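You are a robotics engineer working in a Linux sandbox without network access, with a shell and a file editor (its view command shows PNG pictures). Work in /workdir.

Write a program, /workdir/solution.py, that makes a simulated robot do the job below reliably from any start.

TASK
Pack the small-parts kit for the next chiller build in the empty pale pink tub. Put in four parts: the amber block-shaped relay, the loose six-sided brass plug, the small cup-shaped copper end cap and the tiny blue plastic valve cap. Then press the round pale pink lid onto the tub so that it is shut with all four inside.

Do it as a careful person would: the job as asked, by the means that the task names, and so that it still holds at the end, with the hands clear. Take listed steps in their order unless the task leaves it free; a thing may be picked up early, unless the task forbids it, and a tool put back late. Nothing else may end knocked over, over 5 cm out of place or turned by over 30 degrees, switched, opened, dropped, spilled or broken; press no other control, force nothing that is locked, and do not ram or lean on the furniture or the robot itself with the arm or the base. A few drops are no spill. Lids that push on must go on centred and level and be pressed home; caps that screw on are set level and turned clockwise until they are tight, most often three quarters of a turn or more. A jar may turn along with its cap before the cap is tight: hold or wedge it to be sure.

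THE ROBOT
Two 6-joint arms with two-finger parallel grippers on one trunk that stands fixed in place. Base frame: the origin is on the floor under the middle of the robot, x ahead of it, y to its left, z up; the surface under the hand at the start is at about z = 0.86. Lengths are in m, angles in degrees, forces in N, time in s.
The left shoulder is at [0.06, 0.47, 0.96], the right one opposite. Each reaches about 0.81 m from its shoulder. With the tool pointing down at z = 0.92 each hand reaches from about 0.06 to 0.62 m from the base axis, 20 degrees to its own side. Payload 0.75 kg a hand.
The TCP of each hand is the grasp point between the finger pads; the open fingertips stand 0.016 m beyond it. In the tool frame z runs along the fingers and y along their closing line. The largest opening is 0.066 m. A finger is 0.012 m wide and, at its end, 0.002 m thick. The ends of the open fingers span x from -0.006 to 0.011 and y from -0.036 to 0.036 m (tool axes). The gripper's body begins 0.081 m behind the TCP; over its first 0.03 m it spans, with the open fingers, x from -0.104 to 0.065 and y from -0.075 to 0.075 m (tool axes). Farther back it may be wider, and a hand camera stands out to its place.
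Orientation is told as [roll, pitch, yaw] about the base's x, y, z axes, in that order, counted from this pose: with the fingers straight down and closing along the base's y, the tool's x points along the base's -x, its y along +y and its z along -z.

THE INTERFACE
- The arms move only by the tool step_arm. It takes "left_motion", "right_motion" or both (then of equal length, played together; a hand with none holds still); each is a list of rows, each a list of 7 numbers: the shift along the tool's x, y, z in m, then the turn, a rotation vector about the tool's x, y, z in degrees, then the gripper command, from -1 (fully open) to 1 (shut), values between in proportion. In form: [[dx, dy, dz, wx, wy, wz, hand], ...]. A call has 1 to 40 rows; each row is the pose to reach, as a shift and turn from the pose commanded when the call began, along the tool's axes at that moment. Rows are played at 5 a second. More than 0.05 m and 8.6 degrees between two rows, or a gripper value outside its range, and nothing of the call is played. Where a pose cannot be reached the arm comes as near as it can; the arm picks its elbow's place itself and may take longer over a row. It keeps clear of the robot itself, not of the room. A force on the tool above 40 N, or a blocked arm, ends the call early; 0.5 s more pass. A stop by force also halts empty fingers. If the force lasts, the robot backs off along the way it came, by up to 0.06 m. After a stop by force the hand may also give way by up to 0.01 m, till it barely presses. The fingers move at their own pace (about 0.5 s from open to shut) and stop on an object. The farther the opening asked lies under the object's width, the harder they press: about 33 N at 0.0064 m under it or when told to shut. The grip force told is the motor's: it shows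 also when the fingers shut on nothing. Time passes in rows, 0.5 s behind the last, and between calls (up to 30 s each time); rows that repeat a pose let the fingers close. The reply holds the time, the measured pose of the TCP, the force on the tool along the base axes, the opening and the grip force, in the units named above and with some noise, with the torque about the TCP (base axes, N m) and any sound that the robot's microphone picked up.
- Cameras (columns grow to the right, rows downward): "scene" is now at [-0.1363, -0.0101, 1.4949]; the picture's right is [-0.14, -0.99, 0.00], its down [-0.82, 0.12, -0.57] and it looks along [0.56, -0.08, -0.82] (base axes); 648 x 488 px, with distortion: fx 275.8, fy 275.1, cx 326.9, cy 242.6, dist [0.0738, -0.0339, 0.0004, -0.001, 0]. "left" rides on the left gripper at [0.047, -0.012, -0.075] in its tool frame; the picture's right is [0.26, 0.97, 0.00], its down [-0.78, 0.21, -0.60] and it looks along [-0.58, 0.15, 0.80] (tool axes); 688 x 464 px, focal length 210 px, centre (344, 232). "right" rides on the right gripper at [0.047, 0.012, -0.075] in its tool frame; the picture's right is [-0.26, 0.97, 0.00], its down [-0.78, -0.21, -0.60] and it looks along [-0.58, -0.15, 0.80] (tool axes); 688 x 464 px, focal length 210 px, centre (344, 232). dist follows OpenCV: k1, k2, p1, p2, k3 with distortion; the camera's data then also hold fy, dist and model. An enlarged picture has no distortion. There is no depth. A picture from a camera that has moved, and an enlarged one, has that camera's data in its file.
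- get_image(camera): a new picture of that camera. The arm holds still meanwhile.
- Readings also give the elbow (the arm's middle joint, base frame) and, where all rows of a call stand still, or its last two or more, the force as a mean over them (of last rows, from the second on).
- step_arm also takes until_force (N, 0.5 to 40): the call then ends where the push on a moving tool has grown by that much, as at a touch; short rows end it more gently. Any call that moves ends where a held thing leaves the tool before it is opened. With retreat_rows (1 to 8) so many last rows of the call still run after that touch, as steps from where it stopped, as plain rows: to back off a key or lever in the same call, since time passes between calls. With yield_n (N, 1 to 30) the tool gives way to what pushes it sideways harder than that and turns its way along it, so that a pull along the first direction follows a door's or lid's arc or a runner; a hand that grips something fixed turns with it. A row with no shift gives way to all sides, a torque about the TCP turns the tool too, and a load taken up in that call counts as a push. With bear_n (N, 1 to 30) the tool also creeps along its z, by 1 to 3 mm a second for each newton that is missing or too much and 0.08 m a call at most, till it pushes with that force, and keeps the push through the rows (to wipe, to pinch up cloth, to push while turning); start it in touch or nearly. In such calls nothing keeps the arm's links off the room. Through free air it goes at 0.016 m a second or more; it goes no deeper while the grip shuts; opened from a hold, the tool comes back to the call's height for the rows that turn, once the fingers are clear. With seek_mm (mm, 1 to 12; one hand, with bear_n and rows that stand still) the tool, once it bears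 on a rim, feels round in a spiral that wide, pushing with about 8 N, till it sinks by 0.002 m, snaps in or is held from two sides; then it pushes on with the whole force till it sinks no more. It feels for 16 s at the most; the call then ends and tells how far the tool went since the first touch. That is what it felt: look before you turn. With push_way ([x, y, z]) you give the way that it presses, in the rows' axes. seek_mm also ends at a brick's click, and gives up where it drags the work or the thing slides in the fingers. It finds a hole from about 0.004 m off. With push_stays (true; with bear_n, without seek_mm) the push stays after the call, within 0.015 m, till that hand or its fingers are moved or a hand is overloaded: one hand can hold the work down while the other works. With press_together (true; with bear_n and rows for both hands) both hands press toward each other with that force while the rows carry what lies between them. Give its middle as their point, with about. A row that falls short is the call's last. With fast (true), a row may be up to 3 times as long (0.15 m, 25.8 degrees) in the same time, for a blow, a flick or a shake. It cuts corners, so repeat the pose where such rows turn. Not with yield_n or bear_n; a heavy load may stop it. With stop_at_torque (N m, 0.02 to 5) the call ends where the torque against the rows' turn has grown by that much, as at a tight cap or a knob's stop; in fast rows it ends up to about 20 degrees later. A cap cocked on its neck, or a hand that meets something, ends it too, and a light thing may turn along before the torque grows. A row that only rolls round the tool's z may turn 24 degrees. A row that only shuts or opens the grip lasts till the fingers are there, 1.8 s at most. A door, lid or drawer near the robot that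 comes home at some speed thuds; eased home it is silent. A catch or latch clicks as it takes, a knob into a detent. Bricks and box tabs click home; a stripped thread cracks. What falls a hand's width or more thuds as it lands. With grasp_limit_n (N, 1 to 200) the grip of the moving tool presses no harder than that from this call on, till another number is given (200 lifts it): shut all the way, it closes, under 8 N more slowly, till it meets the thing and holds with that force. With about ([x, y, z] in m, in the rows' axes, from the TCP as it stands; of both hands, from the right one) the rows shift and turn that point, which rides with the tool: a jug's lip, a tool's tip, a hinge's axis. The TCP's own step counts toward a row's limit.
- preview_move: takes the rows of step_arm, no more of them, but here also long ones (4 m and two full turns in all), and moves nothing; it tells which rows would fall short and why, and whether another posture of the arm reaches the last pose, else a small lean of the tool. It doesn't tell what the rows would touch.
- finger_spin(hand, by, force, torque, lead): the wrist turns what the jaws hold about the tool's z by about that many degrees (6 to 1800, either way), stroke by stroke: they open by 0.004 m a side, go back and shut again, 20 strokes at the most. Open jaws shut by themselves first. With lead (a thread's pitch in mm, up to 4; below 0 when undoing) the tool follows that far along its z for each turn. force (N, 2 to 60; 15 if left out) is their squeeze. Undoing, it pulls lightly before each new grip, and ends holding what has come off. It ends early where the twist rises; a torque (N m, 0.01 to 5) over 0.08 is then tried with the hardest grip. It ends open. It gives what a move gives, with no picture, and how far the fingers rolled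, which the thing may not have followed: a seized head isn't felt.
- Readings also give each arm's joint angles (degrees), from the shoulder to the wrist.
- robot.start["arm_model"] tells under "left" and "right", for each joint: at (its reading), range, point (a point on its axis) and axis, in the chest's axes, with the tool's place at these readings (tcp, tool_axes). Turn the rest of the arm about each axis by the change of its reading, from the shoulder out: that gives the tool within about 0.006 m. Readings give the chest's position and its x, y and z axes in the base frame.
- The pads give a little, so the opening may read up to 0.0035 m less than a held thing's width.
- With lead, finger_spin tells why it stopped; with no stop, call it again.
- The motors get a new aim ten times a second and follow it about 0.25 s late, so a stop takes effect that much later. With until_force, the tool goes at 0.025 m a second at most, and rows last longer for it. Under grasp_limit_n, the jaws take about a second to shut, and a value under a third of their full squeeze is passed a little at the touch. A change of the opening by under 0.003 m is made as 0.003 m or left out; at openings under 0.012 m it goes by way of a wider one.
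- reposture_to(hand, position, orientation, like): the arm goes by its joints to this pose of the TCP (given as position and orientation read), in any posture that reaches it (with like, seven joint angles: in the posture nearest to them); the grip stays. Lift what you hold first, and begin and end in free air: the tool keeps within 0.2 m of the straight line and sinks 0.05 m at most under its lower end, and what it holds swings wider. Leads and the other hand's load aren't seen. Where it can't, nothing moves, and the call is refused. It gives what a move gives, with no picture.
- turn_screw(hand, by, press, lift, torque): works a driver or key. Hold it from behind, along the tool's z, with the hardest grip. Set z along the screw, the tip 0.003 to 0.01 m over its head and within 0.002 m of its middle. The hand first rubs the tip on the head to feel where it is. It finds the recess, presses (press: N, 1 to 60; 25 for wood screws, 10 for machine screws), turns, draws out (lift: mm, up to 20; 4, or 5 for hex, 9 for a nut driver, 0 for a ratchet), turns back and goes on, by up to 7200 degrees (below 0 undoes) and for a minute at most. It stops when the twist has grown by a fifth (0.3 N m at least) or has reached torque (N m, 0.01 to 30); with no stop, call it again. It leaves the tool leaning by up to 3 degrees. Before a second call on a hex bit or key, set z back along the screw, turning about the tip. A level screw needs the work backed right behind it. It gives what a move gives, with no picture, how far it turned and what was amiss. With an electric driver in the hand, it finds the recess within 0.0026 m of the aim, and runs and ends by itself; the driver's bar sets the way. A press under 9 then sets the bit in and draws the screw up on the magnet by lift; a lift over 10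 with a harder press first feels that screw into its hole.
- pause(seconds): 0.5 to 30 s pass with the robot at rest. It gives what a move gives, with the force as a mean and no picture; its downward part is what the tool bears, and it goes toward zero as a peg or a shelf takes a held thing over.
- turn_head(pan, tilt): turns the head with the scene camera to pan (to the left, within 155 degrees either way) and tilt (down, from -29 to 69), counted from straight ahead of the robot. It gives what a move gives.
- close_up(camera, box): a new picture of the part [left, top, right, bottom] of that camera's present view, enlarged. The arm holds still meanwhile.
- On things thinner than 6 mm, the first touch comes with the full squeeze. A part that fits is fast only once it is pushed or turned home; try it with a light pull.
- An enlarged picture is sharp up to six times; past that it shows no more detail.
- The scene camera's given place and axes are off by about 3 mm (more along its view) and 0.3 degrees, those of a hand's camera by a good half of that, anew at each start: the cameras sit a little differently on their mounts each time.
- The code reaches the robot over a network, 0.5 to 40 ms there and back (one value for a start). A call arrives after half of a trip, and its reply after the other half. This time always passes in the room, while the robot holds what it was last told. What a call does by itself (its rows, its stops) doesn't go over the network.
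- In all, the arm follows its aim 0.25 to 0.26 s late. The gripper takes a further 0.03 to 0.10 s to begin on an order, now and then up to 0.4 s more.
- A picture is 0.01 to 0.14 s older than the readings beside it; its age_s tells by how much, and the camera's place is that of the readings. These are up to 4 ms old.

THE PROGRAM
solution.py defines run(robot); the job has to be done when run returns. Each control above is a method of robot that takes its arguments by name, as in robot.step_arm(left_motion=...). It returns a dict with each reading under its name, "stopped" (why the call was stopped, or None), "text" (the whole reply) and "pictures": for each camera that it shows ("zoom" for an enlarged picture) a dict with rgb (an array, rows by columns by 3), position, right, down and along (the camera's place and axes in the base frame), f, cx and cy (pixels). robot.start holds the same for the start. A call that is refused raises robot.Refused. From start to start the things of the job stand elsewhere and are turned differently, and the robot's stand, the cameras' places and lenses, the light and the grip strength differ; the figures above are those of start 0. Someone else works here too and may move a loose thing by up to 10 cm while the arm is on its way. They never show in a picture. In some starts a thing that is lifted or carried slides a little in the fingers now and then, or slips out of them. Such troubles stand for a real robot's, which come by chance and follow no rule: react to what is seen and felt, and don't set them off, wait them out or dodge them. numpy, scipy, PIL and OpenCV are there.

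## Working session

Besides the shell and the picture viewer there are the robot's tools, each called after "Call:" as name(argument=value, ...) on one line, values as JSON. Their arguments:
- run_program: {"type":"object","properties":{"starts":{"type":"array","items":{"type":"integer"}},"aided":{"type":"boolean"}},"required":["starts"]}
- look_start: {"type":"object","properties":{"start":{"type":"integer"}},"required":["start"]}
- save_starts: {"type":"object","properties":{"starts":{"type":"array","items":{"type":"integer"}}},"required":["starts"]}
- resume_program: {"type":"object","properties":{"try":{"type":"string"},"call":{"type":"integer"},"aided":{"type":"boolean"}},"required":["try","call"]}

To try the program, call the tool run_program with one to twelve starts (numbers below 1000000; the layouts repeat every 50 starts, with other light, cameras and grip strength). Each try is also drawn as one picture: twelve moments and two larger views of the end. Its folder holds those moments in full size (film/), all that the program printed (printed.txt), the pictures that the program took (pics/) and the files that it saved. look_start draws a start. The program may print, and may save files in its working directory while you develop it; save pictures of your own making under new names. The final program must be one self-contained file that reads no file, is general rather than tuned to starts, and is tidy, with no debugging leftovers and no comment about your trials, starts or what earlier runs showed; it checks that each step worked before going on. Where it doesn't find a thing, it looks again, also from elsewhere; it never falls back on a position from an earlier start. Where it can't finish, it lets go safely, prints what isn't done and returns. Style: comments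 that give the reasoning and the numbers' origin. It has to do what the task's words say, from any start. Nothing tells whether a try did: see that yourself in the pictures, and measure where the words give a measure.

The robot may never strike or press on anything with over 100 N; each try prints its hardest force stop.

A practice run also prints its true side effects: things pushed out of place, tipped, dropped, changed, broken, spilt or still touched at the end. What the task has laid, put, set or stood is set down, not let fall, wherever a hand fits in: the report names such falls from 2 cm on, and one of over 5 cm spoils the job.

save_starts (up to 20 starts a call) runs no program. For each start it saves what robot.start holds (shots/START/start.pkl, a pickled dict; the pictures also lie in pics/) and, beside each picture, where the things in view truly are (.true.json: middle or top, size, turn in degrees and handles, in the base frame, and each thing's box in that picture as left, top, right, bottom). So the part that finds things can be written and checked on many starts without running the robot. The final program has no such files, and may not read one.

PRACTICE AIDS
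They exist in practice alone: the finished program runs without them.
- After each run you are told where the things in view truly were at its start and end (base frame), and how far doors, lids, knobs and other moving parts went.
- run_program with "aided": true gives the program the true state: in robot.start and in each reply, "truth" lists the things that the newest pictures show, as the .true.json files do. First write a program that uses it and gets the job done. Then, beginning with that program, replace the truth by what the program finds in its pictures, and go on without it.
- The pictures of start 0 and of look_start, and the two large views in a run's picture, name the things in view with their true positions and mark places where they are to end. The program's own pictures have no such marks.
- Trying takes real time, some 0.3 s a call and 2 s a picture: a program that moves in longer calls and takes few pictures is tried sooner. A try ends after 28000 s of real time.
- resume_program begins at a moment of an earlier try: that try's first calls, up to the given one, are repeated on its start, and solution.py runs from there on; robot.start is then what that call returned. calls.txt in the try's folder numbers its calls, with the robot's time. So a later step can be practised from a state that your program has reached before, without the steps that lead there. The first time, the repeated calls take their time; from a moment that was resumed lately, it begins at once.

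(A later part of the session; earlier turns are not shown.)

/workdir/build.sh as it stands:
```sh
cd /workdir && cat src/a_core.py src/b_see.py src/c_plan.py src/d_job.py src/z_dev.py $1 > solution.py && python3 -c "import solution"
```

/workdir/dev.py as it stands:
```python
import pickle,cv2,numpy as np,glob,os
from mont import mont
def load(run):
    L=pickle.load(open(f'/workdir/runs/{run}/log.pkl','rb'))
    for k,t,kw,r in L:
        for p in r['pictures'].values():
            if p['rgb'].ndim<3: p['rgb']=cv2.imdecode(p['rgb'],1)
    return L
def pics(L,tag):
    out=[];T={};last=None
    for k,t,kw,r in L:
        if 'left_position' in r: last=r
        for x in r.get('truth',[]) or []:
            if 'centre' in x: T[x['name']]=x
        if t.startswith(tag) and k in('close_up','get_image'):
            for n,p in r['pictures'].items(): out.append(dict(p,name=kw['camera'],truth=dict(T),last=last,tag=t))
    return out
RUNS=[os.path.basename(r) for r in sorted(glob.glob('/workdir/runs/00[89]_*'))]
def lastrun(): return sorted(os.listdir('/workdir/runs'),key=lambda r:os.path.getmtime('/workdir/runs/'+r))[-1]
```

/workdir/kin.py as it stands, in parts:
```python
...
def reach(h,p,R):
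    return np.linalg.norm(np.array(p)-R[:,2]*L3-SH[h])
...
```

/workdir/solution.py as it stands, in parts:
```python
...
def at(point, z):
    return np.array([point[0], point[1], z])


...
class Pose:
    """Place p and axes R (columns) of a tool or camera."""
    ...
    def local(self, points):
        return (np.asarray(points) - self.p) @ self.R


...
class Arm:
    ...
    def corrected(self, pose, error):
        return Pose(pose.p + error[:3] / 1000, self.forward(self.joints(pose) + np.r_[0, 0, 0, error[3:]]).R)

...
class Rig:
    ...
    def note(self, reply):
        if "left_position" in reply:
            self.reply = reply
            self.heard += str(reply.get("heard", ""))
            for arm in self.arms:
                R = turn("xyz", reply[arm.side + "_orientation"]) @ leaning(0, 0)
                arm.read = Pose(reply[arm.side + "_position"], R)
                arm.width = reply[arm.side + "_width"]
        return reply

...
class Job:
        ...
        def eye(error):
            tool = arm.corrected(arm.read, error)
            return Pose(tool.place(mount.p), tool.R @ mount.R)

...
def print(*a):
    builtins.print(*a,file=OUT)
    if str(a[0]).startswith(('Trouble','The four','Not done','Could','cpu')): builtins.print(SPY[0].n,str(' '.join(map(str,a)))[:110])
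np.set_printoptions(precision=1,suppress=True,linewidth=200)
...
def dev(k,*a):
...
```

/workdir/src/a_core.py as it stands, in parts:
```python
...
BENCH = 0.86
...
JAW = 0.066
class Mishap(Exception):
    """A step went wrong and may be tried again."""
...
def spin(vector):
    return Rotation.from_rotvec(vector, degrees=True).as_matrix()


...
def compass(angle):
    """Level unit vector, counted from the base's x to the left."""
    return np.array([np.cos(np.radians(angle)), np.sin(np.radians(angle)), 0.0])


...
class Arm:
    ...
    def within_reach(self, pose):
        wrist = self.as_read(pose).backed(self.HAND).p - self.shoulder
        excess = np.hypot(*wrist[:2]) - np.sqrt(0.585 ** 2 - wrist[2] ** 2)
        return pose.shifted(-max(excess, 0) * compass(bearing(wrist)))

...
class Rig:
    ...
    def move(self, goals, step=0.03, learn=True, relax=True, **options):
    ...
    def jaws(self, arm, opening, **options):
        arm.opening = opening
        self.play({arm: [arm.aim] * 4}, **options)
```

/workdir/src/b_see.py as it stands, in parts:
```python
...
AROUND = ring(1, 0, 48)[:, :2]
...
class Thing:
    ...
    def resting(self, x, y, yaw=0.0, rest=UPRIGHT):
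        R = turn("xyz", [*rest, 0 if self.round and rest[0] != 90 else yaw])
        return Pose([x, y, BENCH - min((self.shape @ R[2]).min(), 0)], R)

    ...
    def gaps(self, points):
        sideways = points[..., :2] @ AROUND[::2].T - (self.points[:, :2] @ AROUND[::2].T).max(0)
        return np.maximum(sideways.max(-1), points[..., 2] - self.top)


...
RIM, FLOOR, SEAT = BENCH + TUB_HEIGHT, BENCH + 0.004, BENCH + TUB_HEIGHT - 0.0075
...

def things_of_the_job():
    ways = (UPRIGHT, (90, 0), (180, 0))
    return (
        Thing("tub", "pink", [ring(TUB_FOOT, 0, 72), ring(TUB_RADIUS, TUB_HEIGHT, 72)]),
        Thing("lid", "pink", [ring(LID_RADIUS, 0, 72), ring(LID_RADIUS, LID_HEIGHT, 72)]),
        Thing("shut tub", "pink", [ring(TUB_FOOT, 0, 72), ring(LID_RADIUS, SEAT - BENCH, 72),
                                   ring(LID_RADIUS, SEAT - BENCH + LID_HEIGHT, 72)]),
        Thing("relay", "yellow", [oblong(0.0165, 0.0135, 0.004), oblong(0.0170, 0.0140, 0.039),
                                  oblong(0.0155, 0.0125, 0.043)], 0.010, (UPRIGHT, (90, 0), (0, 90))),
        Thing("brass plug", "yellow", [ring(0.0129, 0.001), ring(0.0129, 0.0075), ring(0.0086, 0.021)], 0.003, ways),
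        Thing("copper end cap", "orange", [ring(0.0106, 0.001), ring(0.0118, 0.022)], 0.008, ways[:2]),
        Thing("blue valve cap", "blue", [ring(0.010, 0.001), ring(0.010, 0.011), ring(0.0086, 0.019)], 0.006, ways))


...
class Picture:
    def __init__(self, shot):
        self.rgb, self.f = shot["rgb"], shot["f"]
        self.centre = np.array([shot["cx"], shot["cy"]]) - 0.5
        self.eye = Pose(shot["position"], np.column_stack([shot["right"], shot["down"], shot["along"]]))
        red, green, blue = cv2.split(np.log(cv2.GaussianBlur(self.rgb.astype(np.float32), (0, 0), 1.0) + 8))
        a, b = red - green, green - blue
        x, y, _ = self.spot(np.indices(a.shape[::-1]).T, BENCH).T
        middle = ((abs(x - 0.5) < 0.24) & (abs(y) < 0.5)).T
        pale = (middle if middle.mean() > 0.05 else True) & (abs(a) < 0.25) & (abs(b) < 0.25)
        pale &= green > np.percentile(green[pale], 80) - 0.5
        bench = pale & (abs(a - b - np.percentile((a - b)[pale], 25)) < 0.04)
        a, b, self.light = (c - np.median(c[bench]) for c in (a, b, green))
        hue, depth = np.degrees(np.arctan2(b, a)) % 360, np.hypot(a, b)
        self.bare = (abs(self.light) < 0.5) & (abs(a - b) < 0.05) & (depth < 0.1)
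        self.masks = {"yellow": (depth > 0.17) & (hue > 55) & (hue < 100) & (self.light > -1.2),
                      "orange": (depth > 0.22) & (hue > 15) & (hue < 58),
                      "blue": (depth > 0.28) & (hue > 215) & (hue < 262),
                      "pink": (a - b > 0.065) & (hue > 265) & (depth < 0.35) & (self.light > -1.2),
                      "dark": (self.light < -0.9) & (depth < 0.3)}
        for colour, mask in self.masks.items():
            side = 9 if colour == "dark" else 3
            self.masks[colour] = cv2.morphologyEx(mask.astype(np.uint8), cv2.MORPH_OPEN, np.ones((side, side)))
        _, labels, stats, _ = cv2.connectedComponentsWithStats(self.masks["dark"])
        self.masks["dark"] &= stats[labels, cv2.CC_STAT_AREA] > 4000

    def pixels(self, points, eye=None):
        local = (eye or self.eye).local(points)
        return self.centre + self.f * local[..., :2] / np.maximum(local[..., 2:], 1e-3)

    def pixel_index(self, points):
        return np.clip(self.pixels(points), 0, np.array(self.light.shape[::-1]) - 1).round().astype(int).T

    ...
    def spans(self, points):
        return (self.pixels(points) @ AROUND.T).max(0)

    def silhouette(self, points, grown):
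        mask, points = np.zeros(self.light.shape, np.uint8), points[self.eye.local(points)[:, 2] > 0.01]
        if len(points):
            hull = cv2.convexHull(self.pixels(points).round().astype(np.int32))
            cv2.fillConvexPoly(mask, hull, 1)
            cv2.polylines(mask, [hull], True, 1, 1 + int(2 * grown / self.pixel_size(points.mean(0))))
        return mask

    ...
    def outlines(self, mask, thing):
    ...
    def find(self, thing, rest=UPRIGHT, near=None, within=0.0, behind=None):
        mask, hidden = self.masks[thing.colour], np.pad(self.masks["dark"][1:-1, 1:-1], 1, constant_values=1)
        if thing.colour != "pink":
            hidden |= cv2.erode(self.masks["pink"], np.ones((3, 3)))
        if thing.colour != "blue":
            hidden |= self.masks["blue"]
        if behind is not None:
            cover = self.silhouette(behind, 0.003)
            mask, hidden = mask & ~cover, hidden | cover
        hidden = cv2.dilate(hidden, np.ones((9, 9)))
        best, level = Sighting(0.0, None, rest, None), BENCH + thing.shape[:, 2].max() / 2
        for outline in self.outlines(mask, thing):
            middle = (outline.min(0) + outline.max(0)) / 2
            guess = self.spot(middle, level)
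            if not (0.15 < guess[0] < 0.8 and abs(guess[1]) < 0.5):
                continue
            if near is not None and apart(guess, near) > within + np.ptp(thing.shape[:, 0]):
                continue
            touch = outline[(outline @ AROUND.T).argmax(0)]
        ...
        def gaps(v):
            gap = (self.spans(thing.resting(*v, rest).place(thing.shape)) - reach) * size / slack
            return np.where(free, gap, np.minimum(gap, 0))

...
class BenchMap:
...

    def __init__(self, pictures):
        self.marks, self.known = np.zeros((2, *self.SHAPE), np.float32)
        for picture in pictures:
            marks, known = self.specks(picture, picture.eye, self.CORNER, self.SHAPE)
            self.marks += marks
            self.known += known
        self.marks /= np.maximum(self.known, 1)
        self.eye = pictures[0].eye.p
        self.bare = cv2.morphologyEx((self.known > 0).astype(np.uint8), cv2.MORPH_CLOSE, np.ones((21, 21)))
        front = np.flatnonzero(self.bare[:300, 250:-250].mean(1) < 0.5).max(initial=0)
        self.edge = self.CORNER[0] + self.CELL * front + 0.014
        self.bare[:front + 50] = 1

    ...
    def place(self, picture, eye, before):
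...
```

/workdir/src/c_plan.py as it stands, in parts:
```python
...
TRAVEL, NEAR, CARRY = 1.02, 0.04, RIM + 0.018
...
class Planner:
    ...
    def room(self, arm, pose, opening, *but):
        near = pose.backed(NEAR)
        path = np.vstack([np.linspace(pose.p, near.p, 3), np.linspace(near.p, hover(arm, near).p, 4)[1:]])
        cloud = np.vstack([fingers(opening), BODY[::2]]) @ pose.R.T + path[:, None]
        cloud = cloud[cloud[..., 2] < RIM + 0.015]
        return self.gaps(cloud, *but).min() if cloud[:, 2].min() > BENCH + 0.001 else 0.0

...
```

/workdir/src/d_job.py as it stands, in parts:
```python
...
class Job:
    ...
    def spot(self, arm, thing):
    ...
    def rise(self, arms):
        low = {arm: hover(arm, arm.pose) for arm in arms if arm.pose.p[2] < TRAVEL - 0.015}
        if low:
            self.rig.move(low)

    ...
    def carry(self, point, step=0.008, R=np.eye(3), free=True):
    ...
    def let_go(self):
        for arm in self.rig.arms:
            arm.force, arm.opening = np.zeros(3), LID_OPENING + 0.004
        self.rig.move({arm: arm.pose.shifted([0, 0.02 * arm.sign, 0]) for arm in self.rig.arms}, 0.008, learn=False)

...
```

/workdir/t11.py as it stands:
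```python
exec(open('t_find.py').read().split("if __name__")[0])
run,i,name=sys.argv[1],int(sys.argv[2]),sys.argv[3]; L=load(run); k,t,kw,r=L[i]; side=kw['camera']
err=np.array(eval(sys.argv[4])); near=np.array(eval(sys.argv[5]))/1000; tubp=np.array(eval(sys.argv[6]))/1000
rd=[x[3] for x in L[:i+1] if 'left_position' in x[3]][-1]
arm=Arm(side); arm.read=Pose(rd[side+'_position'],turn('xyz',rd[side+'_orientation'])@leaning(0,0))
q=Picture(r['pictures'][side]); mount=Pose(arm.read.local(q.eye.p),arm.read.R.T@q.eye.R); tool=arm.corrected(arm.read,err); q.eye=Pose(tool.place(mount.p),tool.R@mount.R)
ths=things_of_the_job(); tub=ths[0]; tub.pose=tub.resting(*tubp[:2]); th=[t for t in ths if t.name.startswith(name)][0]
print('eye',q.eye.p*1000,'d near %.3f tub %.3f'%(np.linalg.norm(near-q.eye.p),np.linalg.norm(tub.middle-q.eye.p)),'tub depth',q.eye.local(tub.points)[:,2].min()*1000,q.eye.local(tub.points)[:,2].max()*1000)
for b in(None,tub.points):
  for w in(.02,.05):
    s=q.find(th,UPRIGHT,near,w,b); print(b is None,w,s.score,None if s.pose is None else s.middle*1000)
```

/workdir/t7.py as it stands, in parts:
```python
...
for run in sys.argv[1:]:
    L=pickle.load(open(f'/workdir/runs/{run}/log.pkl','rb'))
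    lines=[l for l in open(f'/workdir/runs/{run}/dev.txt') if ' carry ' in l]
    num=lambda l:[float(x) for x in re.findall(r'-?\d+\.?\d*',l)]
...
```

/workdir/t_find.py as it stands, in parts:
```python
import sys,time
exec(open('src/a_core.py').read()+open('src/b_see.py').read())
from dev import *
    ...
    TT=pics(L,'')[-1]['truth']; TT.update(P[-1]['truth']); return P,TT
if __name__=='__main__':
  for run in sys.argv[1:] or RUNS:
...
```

View /workdir/v/a.png

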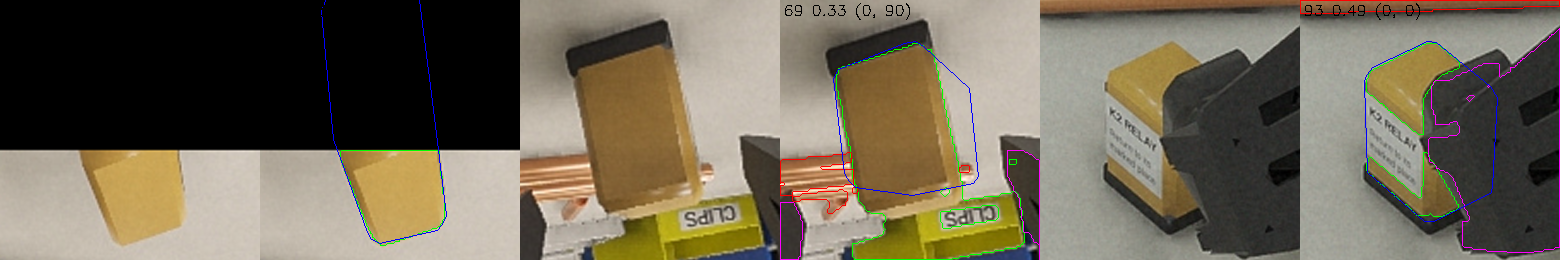

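```bash
cd /workdir && cp solution.py v/sol_before.py && python3 - <<'EOF'
p='src/b_see.py'; s=open(p).read()
s=s.replace('''        if behind is not None:
            cover = self.silhouette(behind, 0.003)
            mask, hidden = mask & ~cover, hidden | cover
        hidden = cv2.dilate(hidden, np.ones((9, 9)))
''','''        cover = np.zeros_like(mask) if behind is None else self.silhouette(behind, 0.003)
        if near is not None:
            points = thing.resting(0, 0, 0, rest).place(thing.shape)
            cover |= 1 - self.silhouette(points + at(near - points.mean(0), 0), within + 0.005)
        mask, hidden = mask & ~cover, cv2.dilate(hidden | cover, np.ones((9, 9)))
''')
open(p,'w').write(s)
EOF
sh build.sh; cat > replay.py <<'EOF'
# replay.py PROGRAM RUN... : feeds logged replies to a program, prints the sightings' scores
import sys,pickle,cv2,numpy as np,re
src=open(sys.argv[1]).read()
class Off(BaseException): pass
class Fake:
    class Refused(Exception): pass
    def __init__(s,L): s.L=L; s.i=0; s.start=L[0][3]
    def __getattr__(s,k):
        def g(**kw):
            s.i+=1
            if s.i>=len(s.L) or s.L[s.i][0]!=k or s.L[s.i][2].get('camera')!=kw.get('camera'): raise Off()
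            r=dict(s.L[s.i][3]); r['pictures']={n:{**p,'rgb':cv2.imdecode(p['rgb'],1)} for n,p in r['pictures'].items()}; return r
        return g
for run in sys.argv[2:]:
    G={}; exec(src.replace('builtins.print(SPY','(lambda *a:0)(SPY'),G); F=Fake(pickle.load(open(f'runs/{run}/log.pkl','rb')))
    try: G['_run'](G['Spy'](F)); end='end'
    except Off: end='off'
    open(f'v/rep_{run}.txt','w').write(G['OUT'].getvalue())
    def table(t): return {(m[1],m[2]):float(m[3]) for m in re.finditer(r'^ *(\d+) +\d+s (?:seen|weak) +([a-z ]+) (-?\d\.\d\d)',t,re.M)}
    a,b=table(open(f'runs/{run}/dev.txt').read()),table(G['OUT'].getvalue())
    print(run,end,F.i,len(F.L),[(*k,a[k],b[k]) for k in a if k in b and abs(a[k]-b[k])>.2],flush=True)
EOF
(python3 replay.py solution.py 021_start35 021_start32 021_start33 021_start34 021_start36 021_start37 021_start38 020_start25 > v/p1.txt 2>&1 &); python3 replay.py solution.py 021_start39 021_start59 021_start104 021_start167 021_start252 020_start26 020_start27 020_start28 020_start29; sleep 20; cat v/p1.txt; python3 t11.py 021_start35 69 relay "[5.3,-13.9,2.9,-.1,-.5,6.2]" "[626.3,-3.7,883.5]" "[400,0]"; python3 t11.py 019_start20 47 tub "[-2.1,-1,1.2,.3,0,-.5]" "[420.6,36.7,907]" "[0,0]"
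```

```text
021_start39 off 35 214 []
021_start35 off 27 318 []
021_start32 off 38 243 []
021_start33 off 27 211 []
021_start34 off 37 259 []
021_start36 off 27 264 []
eye [515.2 -72.1 919.9] d near 0.135 tub 0.137 tub depth -124.78223349381287 -18.79534109649212
True 0.02 0.0 None
True 0.05 0.0 None
False 0.02 0.0 None
False 0.05 0.0 None
eye [ 389.2  105.5 1058.8] d near 0.170 tub 0.431 tub depth -197.0884452290852 -59.145898468004425
True 0.02 0.649961693917353 [420.8  36.5 907. ]
True 0.05 0.6304078027959893 [420.9  36.6 907. ]
False 0.02 0.649961693917353 [420.8  36.5 907. ]
False 0.05 0.6304078027959893 [420.9  36.6 907. ]Traceback (most recent call last):
  File "/workdir/replay.py", line 16, in <module>
    try: G['_run'](G['Spy'](F)); end='end'
         ~~~~~~~~~^^^^^^^^^^^^^
  File "<string>", line 1266, in run
  File "<string>", line 1249, in work
  File "<string>", line 1215, in step
  File "<string>", line 1007, in pack
  File "<string>", line 977, in put_in
  File "<string>", line 960, in set_down
  File "<string>", line 610, in stopover
  File "<string>", line 582, in room
    return umr_minimum(a, axis, None, out, keepdims, initial, where)
ValueError: zero-size array to reduction operation minimum which has no identity
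```

```bash
cd /workdir && pkill -f replay.py; cat >> t11.py <<'EOF'
if len(sys.argv)>7:
    pts=th.resting(0,0).place(th.shape); cover=1-q.silhouette(pts+at(near-pts.mean(0),0),.025); m=q.masks[th.colour]&~cover
    for o in q.outlines(m,th):
        mid=(o.min(0)+o.max(0))/2; g=q.spot(mid,BENCH+.0215); reach=(o@AROUND.T).max(0)
        print(len(o),mid,g*1000,reach.mean()/q.spans(th.resting(*g[:2]).place(th.shape)).mean(),reach.mean()/q.spans(th.resting(*near[:2]).place(th.shape)).mean())
    im=q.rgb[...,::-1].copy(); im[cover>0]//=2; im[m>0,1]=255; th.pose=th.resting(*near[:2],36); cv2.polylines(im,[cv2.convexHull(q.pixels(th.points).round().astype(np.int32))],True,(255,0,0),1); cv2.imwrite('v/a.png',im)
EOF
python3 t11.py 021_start35 69 relay "[5.3,-13.9,2.9,-.1,-.5,6.2]" "[626.3,-3.7,883.5]" "[400,0]" x | tail -3
```

```text
False 0.02 0.0 None
False 0.05 0.0 None
365 [359.5 181.5] [663.8  24.3 881.5] 1.7918272660736558 1.3000337533487885
```

View /workdir/v/a.png

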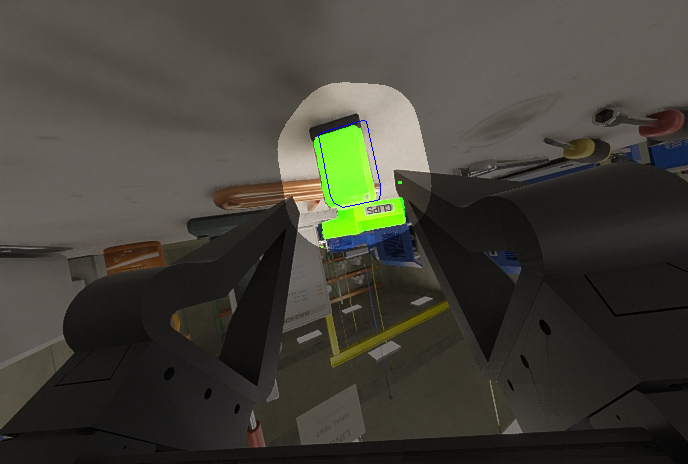

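```bash
cd /workdir && cat > t13.py <<'EOF'
src=open('t_find.py').read().split("if __name__")[0].replace("open('src/b_see.py').read())","open('src/b_see.py').read().replace('        self.bare = (abs(self.light)','        self.hue,self.depth=hue,depth\\n        self.bare = (abs(self.light)'))")
exec(src)
import glob
def st(q,m): return 'h %s d %s'%(np.percentile(q.hue[m],[2,50,98]).round(),np.percentile(q.depth[m],[2,50,98]).round(2))
np.set_printoptions(precision=2)
for run,i in(('021_start35',69),('019_start17',52)):
    L=load(run); q=Picture(list(L[i][3]['pictures'].values())[0])
    m=cv2.erode(q.masks['yellow'],np.ones((5,5)))>0
    n,l,s,c=cv2.connectedComponentsWithStats(m.astype(np.uint8))
    for k in range(1,n):
        if s[k,4]>100: print(run,c[k].round(),s[k,4],st(q,l==k))
H={'relay':[],'brass plug':[]}
for d in sorted(glob.glob('runs/02[01]_*')):
    L=load(d[5:]); txt=open(d+'/dev.txt').read(); import re
    for name in H:
        for m in list(re.finditer(r'^ *(\d+) +\d+s seen +%s (0\.[789]\d|1.00) \[([^\]]*)\]'%name,txt,re.M))[1:3]:
            i=int(m[1]); q=Picture(list(L[i][3]['pictures'].values())[0]); u,v=q.pixel_index(np.array(m[3].split(),float)/1000)
            n,l=cv2.connectedComponents(q.masks['yellow']); w=l[max(v-15,0):v+15,max(u-15,0):u+15]
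            if w.any():
                k=np.bincount(w[w>0]).argmax(); H[name].append([*np.percentile(q.hue[l==k],[50,90,98]),*np.percentile(q.depth[l==k],[50,98])])
for n,h in H.items(): print(n,len(h),'min',np.min(h,0),'med',np.median(h,0),'max',np.max(h,0))
EOF
python3 t13.py
```

```text
021_start35 [349. 183.] 4654 h [64. 68. 89.] d [0.36 0.59 2.38]
021_start35 [580. 149.] 367 h [76. 80. 83.] d [0.33 0.63 0.76]
021_start35 [378. 290.] 148 h [74. 89. 95.] d [0.18 0.34 0.5 ]
021_start35 [403. 286.] 163 h [84. 88. 94.] d [0.18 0.21 0.23]
021_start35 [375. 334.] 1702 h [87. 89. 90.] d [0.4  1.16 2.36]
019_start17 [342. 157.] 3742 h [67. 78. 79.] d [0.37 0.5  0.63]
019_start17 [622. 139.] 607 h [76. 79. 84.] d [0.32 0.62 0.73]
019_start17 [368. 230.] 1571 h [87. 89. 90.] d [0.57 1.3  2.26]
019_start17 [397. 352.] 2064 h [88. 90. 90.] d [0.43 0.88 2.43]
019_start17 [160. 343.] 167 h [62. 71. 73.] d [0.38 0.44 0.48]
019_start17 [138. 346.] 139 h [66. 74. 78.] d [0.48 0.85 1.14]
019_start17 [122. 350.] 149 h [66. 75. 78.] d [0.46 0.79 1.05]
relay 43 min [66.02 68.93 71.18  0.48  0.57] med [73.73 75.08 76.33  0.57  0.66] max [78.28 78.75 79.09  0.7   0.74]
brass plug 48 min [71.71 73.44 73.94  0.28  0.37] med [74.9  76.56 77.25  0.37  0.45] max [77.76 80.38 81.39  0.46  0.62]
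```

```bash
cd /workdir && python3 - <<'EOF'
p='src/b_see.py'; s=open(p).read()
s=s.replace('"yellow": (depth > 0.17) & (hue > 55) & (hue < 100) & (self.light > -1.2)','"yellow": (depth > 0.17) & (depth < 1) & (hue > 55) & (hue < 86) & (self.light > -1.2)')
open(p,'w').write(s)
p='src/c_plan.py'; s=open(p).read()
s=s.replace('''        cloud = cloud[cloud[..., 2] < RIM + 0.015]
        return self.gaps(cloud, *but).min() if cloud[:, 2].min() > BENCH + 0.001 else 0.0''','''        if cloud[..., 2].min() < BENCH + 0.001:
            return 0.0
        return self.gaps(cloud[cloud[..., 2] < RIM + 0.015], *but).min(initial=1)''')
open(p,'w').write(s)
EOF
sh build.sh; cat > regress.py <<'EOF'
# regress.py OLD NEW glob : every sighting of the logs, found again by two programs
import sys,pickle,cv2,numpy as np,re,glob
from dev import load
GS=[]
for f in sys.argv[1:3]: G={}; exec(open(f).read(),G); GS.append(G)
D={}
for d in sorted(sum((glob.glob('runs/%s*'%g) for g in sys.argv[3:]),[])):
    try: L=load(d[5:]); txt=open(d+'/dev.txt').read()
    except Exception: continue
    errs={int(m[1]):np.array(m[2].split(),float) for m in re.finditer(r'^ *(\d+) +\d+s sight +\w+ \[([^\]]*)\]',txt,re.M)}
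    for m in re.finditer(r'^ *(\d+) +\d+s (?:seen|weak) +([a-z ]+) (-?\d\.\d\d)([^|\n]*)\| true \[([^\]]*)\] tilt (\d+)',txt,re.M):
        i,name=int(m[1]),m[2]; k,t,kw,r=L[i]
        if i not in errs or int(m[6])>5: continue
        near=np.array(m[5].split(),float)/1000; out=[]
        for G in GS:
            side=kw['camera']; Pose=G['Pose']; rd=[x[3] for x in L[:i+1] if 'left_position' in x[3]][-1]
            arm=G['Arm'](side); arm.read=Pose(rd[side+'_position'],G['turn']('xyz',rd[side+'_orientation'])@G['leaning'](0,0))
            q=G['Picture'](r['pictures'][side]); mo=Pose(arm.read.local(q.eye.p),arm.read.R.T@q.eye.R); tool=arm.corrected(arm.read,errs[i]); q.eye=Pose(tool.place(mo.p),tool.R@mo.R)
            th=[t for t in G['things_of_the_job']() if t.name==name][0]; s=q.find(th,(0,0),near,.02); out.append(s)
        a,b=out; D.setdefault(name,[]).append((a.score,b.score,G['apart'](a.middle,b.middle)*1000 if a.pose and b.pose else 0))
        if abs(a.score-b.score)>.25 or D[name][-1][2]>2: print(d[5:],i,name,np.round(D[name][-1],2),flush=True)
for n,v in D.items(): v=np.array(v); print(n,len(v),v.mean(0).round(2),'weak',(v[:,:2]<.3).sum(0))
EOF
(python3 regress.py v/sol_before.py solution.py 020 > v/p1.txt 2>&1 &); python3 regress.py v/sol_before.py solution.py 021; sleep 15; cat v/p1.txt
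```

```text
021_start252 146 tub [0.2 0.1 3.5]
021_start35 69 relay [0.  0.7 0. ]
021_start35 92 relay [0.  0.8 0. ]
relay 29 [0.8 0.8 0. ] weak [3 1]
tub 131 [0.6 0.6 0. ] weak [4 4]
brass plug 24 [0.9 0.9 0. ] weak [0 0]
copper end cap 24 [1. 1. 0.] weak [0 0]
blue valve cap 28 [0.9 0.9 0. ] weak [2 2]
lid 59 [0.8 0.8 0. ] weak [0 0]
tub 135 [0.6 0.6 0. ] weak [4 2]
relay 31 [0.8 0.8 0. ] weak [1 1]
brass plug 26 [0.9 0.9 0. ] weak [0 0]
copper end cap 24 [0.8 0.8 0. ] weak [4 4]
blue valve cap 24 [0.9 0.9 0. ] weak [0 0]
lid 55 [0.8 0.8 0. ] weak [0 0]
```

```bash
cd /workdir && grep -A1 "weak *copper" runs/020_*/dev.txt | cut -c1-140; python3 t3.py copper $(grep "weak *copper" runs/020_*/dev.txt | awk -F'[/: ]+' '{printf "%s:%s ",$2,$4}')
```

```text
runs/020_start23/dev.txt:102   163s weak     copper end cap 0.26 [305.4  26.5 871.5]    | true [311.  29. 871.] tilt 0 yaw 177.0
runs/020_start23/dev.txt-103   163s seen     copper end cap 0.58 [305.6  26.  871.5]    | true [311.  29. 871.] tilt 0 yaw 177.0
--
runs/020_start23/dev.txt:106   168s weak     copper end cap 0.11 [306.2  26.9 871.5]    | true [311.  29. 871.] tilt 0 yaw 177.0
runs/020_start23/dev.txt-107   168s seen     copper end cap 0.58 [305.7  25.9 871.5]    | true [311.  29. 871.] tilt 0 yaw 177.0
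--
runs/020_start25/dev.txt:147   219s weak     copper end cap 0.04 [341.1 -19.4 871.5]    | true [345. -20. 871.] tilt 0 yaw 164.0
runs/020_start25/dev.txt-148   219s seen     copper end cap 0.99 [339.6 -20.4 871.5]    | true [345. -20. 871.] tilt 0 yaw 164.0
--
runs/020_start30/dev.txt:133   178s weak     copper end cap 0.07 [323.2 -30.3 871.5]    | true [321. -31. 871.] tilt 0 yaw -170.0
runs/020_start30/dev.txt-134   178s seen     copper end cap 0.99 [322.5 -30.8 871.5]    | true [321. -31. 871.] tilt 0 yaw -170.0
```

View /workdir/v/a.png

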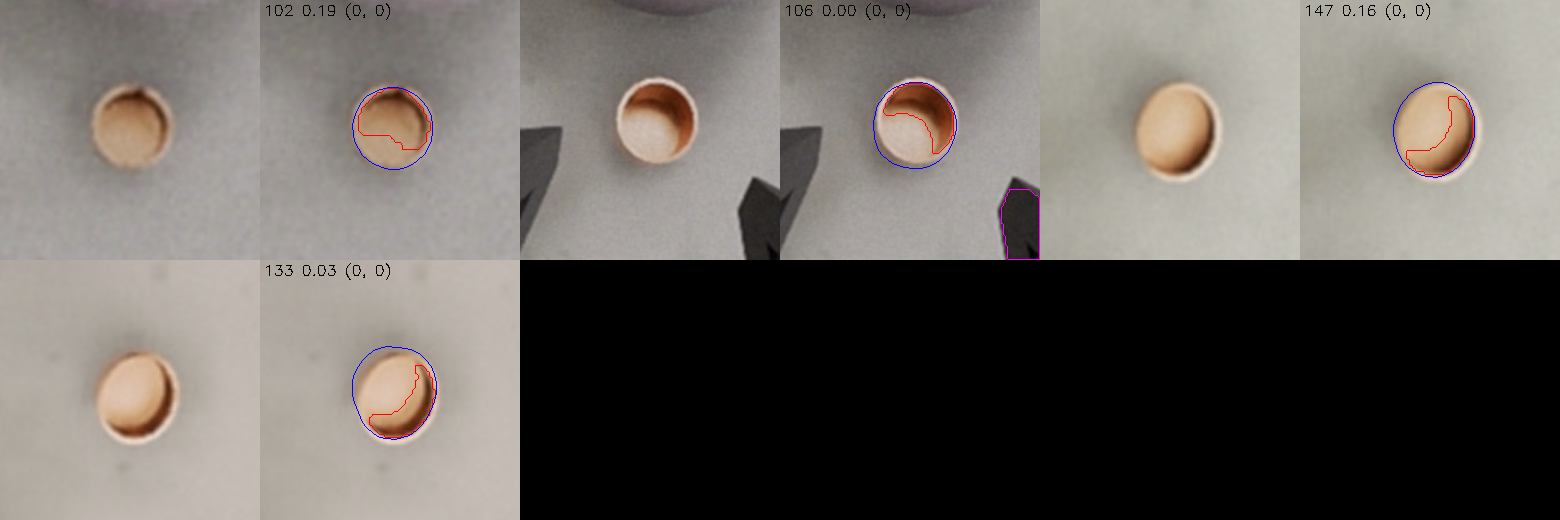

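```bash
cd /workdir && cp solution.py v/sol_before.py && sed -i 's/"orange": (depth > 0.22) \& (hue > 15) \& (hue < 58)/"orange": (depth > 0.12) \& (hue > 15) \& (hue < 58) \& (self.light > -1.6)/' src/b_see.py && sh build.sh && sed -i 's/        if i not in errs or int(m\[6\])>5: continue/        if i not in errs or int(m[6])>5 or not name.startswith(__import__("os").environ.get("N","")): continue/' regress.py && N=copper python3 regress.py v/sol_before.py solution.py 019 020 021; cat > t14.py <<'EOF'
import sys,glob,numpy as np
from dev import load
GS=[]
for f in sys.argv[1:3]: G={}; exec(open(f).read(),G); GS.append(G)
name,tn=sys.argv[3:5]; R=[]
for d in sorted(glob.glob('runs/02[01]_*')):
    L=load(d[5:]); idx=[i for i,x in enumerate(L) if x[0]=='close_up'][:12]
    t=[x for i in idx for x in L[i][3]['truth'] if x['name']==tn and 'centre' in x][0]['centre']; row=[]
    for G in GS:
        th=[t for t in G['things_of_the_job']() if t.name==name][0]
        S=[q.find(th,r) for q in (G['Picture'](L[i][3]['pictures']['zoom']) for i in idx) for r in th.rests]; S=[s for s in S if s.pose]
        row+=[max([s.score for s in S if G['apart'](s.middle,t)<.015 and s.rest==(0,0)]+[0]),max([s.score for s in S if G['apart'](s.middle,t)>.03]+[0])]
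    R.append(row)
R=np.array(R); print('true min/mean',R[:,0].min().round(2),R[:,0].mean().round(2),'->',R[:,2].min().round(2),R[:,2].mean().round(2),'false max',R[:,1].max().round(2),'->',R[:,3].max().round(2))
EOF
python3 t14.py v/sol_before.py solution.py "copper end cap" "copper end cap"
```

```text
019_start1 114 copper end cap [1.  0.6 0.4]
019_start15 117 copper end cap [1.  0.6 0.3]
019_start16 111 copper end cap [1.  0.5 0.4]
019_start16 114 copper end cap [0.9 0.5 0.4]
019_start18 100 copper end cap [1.  0.7 0.4]
019_start19 116 copper end cap [1.  0.7 0.2]
019_start19 119 copper end cap [1.  0.7 0.1]
019_start20 140 copper end cap [1.  0.7 0.1]
019_start21 115 copper end cap [1.  0.7 0.1]
019_start3 96 copper end cap [1.  0.6 0.4]
019_start3 99 copper end cap [1.  0.6 0.2]
020_start12 95 copper end cap [1.  0.7 0.2]
020_start12 98 copper end cap [1.  0.6 0.4]
020_start22 107 copper end cap [1.  0.6 0.6]
020_start22 110 copper end cap [1.  0.5 0.4]
020_start23 102 copper end cap [0.2 0.9 0.6]
020_start23 106 copper end cap [0.1 0.9 0.6]
020_start24 98 copper end cap [0.7 1.  0.1]
020_start24 101 copper end cap [0.4 1.  0.4]
020_start25 147 copper end cap [0.1 1.  0.6]
020_start25 151 copper end cap [0.6 1.  0.1]
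020_start26 130 copper end cap [1.  0.7 0.2]
020_start26 133 copper end cap [1.  0.6 0.4]
020_start27 124 copper end cap [1.  0.6 0.5]
020_start28 126 copper end cap [1.  0.5 0.6]
020_start29 133 copper end cap [1.  0.7 0.3]
020_start29 136 copper end cap [1.  0.7 0.1]
020_start30 133 copper end cap [0.1 1.  0.7]
020_start30 137 copper end cap [0.6 0.9 0.2]
020_start31 71 copper end cap [1.  0.7 0.4]
020_start5 117 copper end cap [1.  0.5 0.5]
020_start5 120 copper end cap [1.  0.6 0.3]
021_start104 91 copper end cap [1.  0.7 0.5]
021_start104 94 copper end cap [1.  0.7 0.5]
021_start252 133 copper end cap [1.  0.6 0.7]
021_start252 136 copper end cap [0.9 0.5 0.5]
021_start32 113 copper end cap [1.  0.6 0.6]
021_start32 116 copper end cap [0.9 0.6 0.3]
021_start33 100 copper end cap [1.  0.6 0.4]
021_start33 103 copper end cap [1.  0.7 0.4]
021_start34 128 copper end cap [1.  0.5 0.3]
021_start34 131 copper end cap [1.  0.5 0.7]
021_start35 175 copper end cap [1.  0.7 0.1]
021_start35 178 copper end cap [1.  0.6 0.3]
021_start36 156 copper end cap [1.  0.6 0.3]
021_start36 159 copper end cap [1.  0.7 0.3]
021_start39 106 copper end cap [1.  0.6 0.2]
021_start39 109 copper end cap [1.  0.6 0.2]
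copper end cap 68 [0.9 0.7 0.3] weak [4 0]
true min/mean 0.91 0.98 -> 0.48 0.7 false max 0.49 -> 0.3
```

```bash
cd /workdir && sed -i 's/"orange": (depth > 0.12) \& (hue > 15) \& (hue < 58) \& (self.light > -1.6)/"orange": (depth > np.where(self.light > 0, 0.13, 0.22)) \& (hue > 15) \& (hue < 58)/' src/b_see.py && sh build.sh && (N=copper python3 regress.py v/sol_before.py solution.py 019 020 021 > v/p1.txt &) ; python3 t14.py v/sol_before.py solution.py "copper end cap" "copper end cap"; cat v/p1.txt
```

```text
true min/mean 0.91 0.98 -> 0.89 0.98 false max 0.49 -> 0.49
020_start30 133 copper end cap [0.1 0.1 3.8]
copper end cap 68 [0.9 0.9 0.1] weak [4 3]
```

```bash
cd /workdir && sed -i 's/np.where(self.light > 0, 0.13, 0.22)/np.where(self.light > -0.15, 0.13, 0.22)/' src/b_see.py && sh build.sh && (N=copper python3 regress.py v/sol_before.py solution.py 019 020 021 > v/p1.txt &) ; python3 t14.py v/sol_before.py solution.py "copper end cap" "copper end cap"; cat v/p1.txt
```

```text
true min/mean 0.91 0.98 -> 0.78 0.94 false max 0.49 -> 0.49
020_start23 102 copper end cap [0.2 1.  0.4]
020_start25 147 copper end cap [0.1 0.8 0.7]
020_start30 133 copper end cap [0.1 0.7 0.9]
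copper end cap 68 [0.9 0.9 0.1] weak [4 0]
```

```bash
cd /workdir && cat > src/x_faults.py <<'EOF'

# ---- test harness: own drops, to practise the recovery
_Job=Job
class Job(_Job):
    def __init__(s,robot):
        super().__init__(robot); s.rng=np.random.default_rng(int(abs(robot.start['left_position'][1])*1e5)); s.done=set()
    def put_in(s):
        arm,part,grip=s.holding
        if part.name not in s.done and DROP_PARTS and s.rng.random()<{'relay':.3,'blue valve cap':.3}.get(part.name,.8):
            s.done.add(part.name); a=s.rng.uniform(0,360); g=arm.pose
            g=Pose(at(g.p+s.rng.uniform(0,.6)*(s.tub.middle-g.p),s.rng.uniform(.99,1.03)),spin(s.rng.uniform(5,25)*compass(a))@g.R)
            s.rise([arm]); s.rig.move({arm:arm.within_reach(g)}); s.rig.jaws(arm,JAW); s.rig.jaws(arm,0.0); raise Mishap('TEST drop '+part.name)
        s.done.add(part.name); super().put_in()
    def seat_lid(s):
        if 'lid' not in s.done:
            s.done.add('lid'); r=s.rng.choice(OFFSETS); a=s.rng.uniform(-90,90) if r>.02 else s.rng.uniform(0,360)
            s.carry(at(s.tub.middle+r*compass(a),CARRY)); s.let_go(); raise Mishap('TEST drop lid %.3f %.0f'%(r,a))
        super().seat_lid()
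DROP_PARTS=True; OFFSETS=[.004,.008,.015,.03,.045,.06,.08]
EOF
sh build.sh src/x_faults.py
```

```text
(no output)
```

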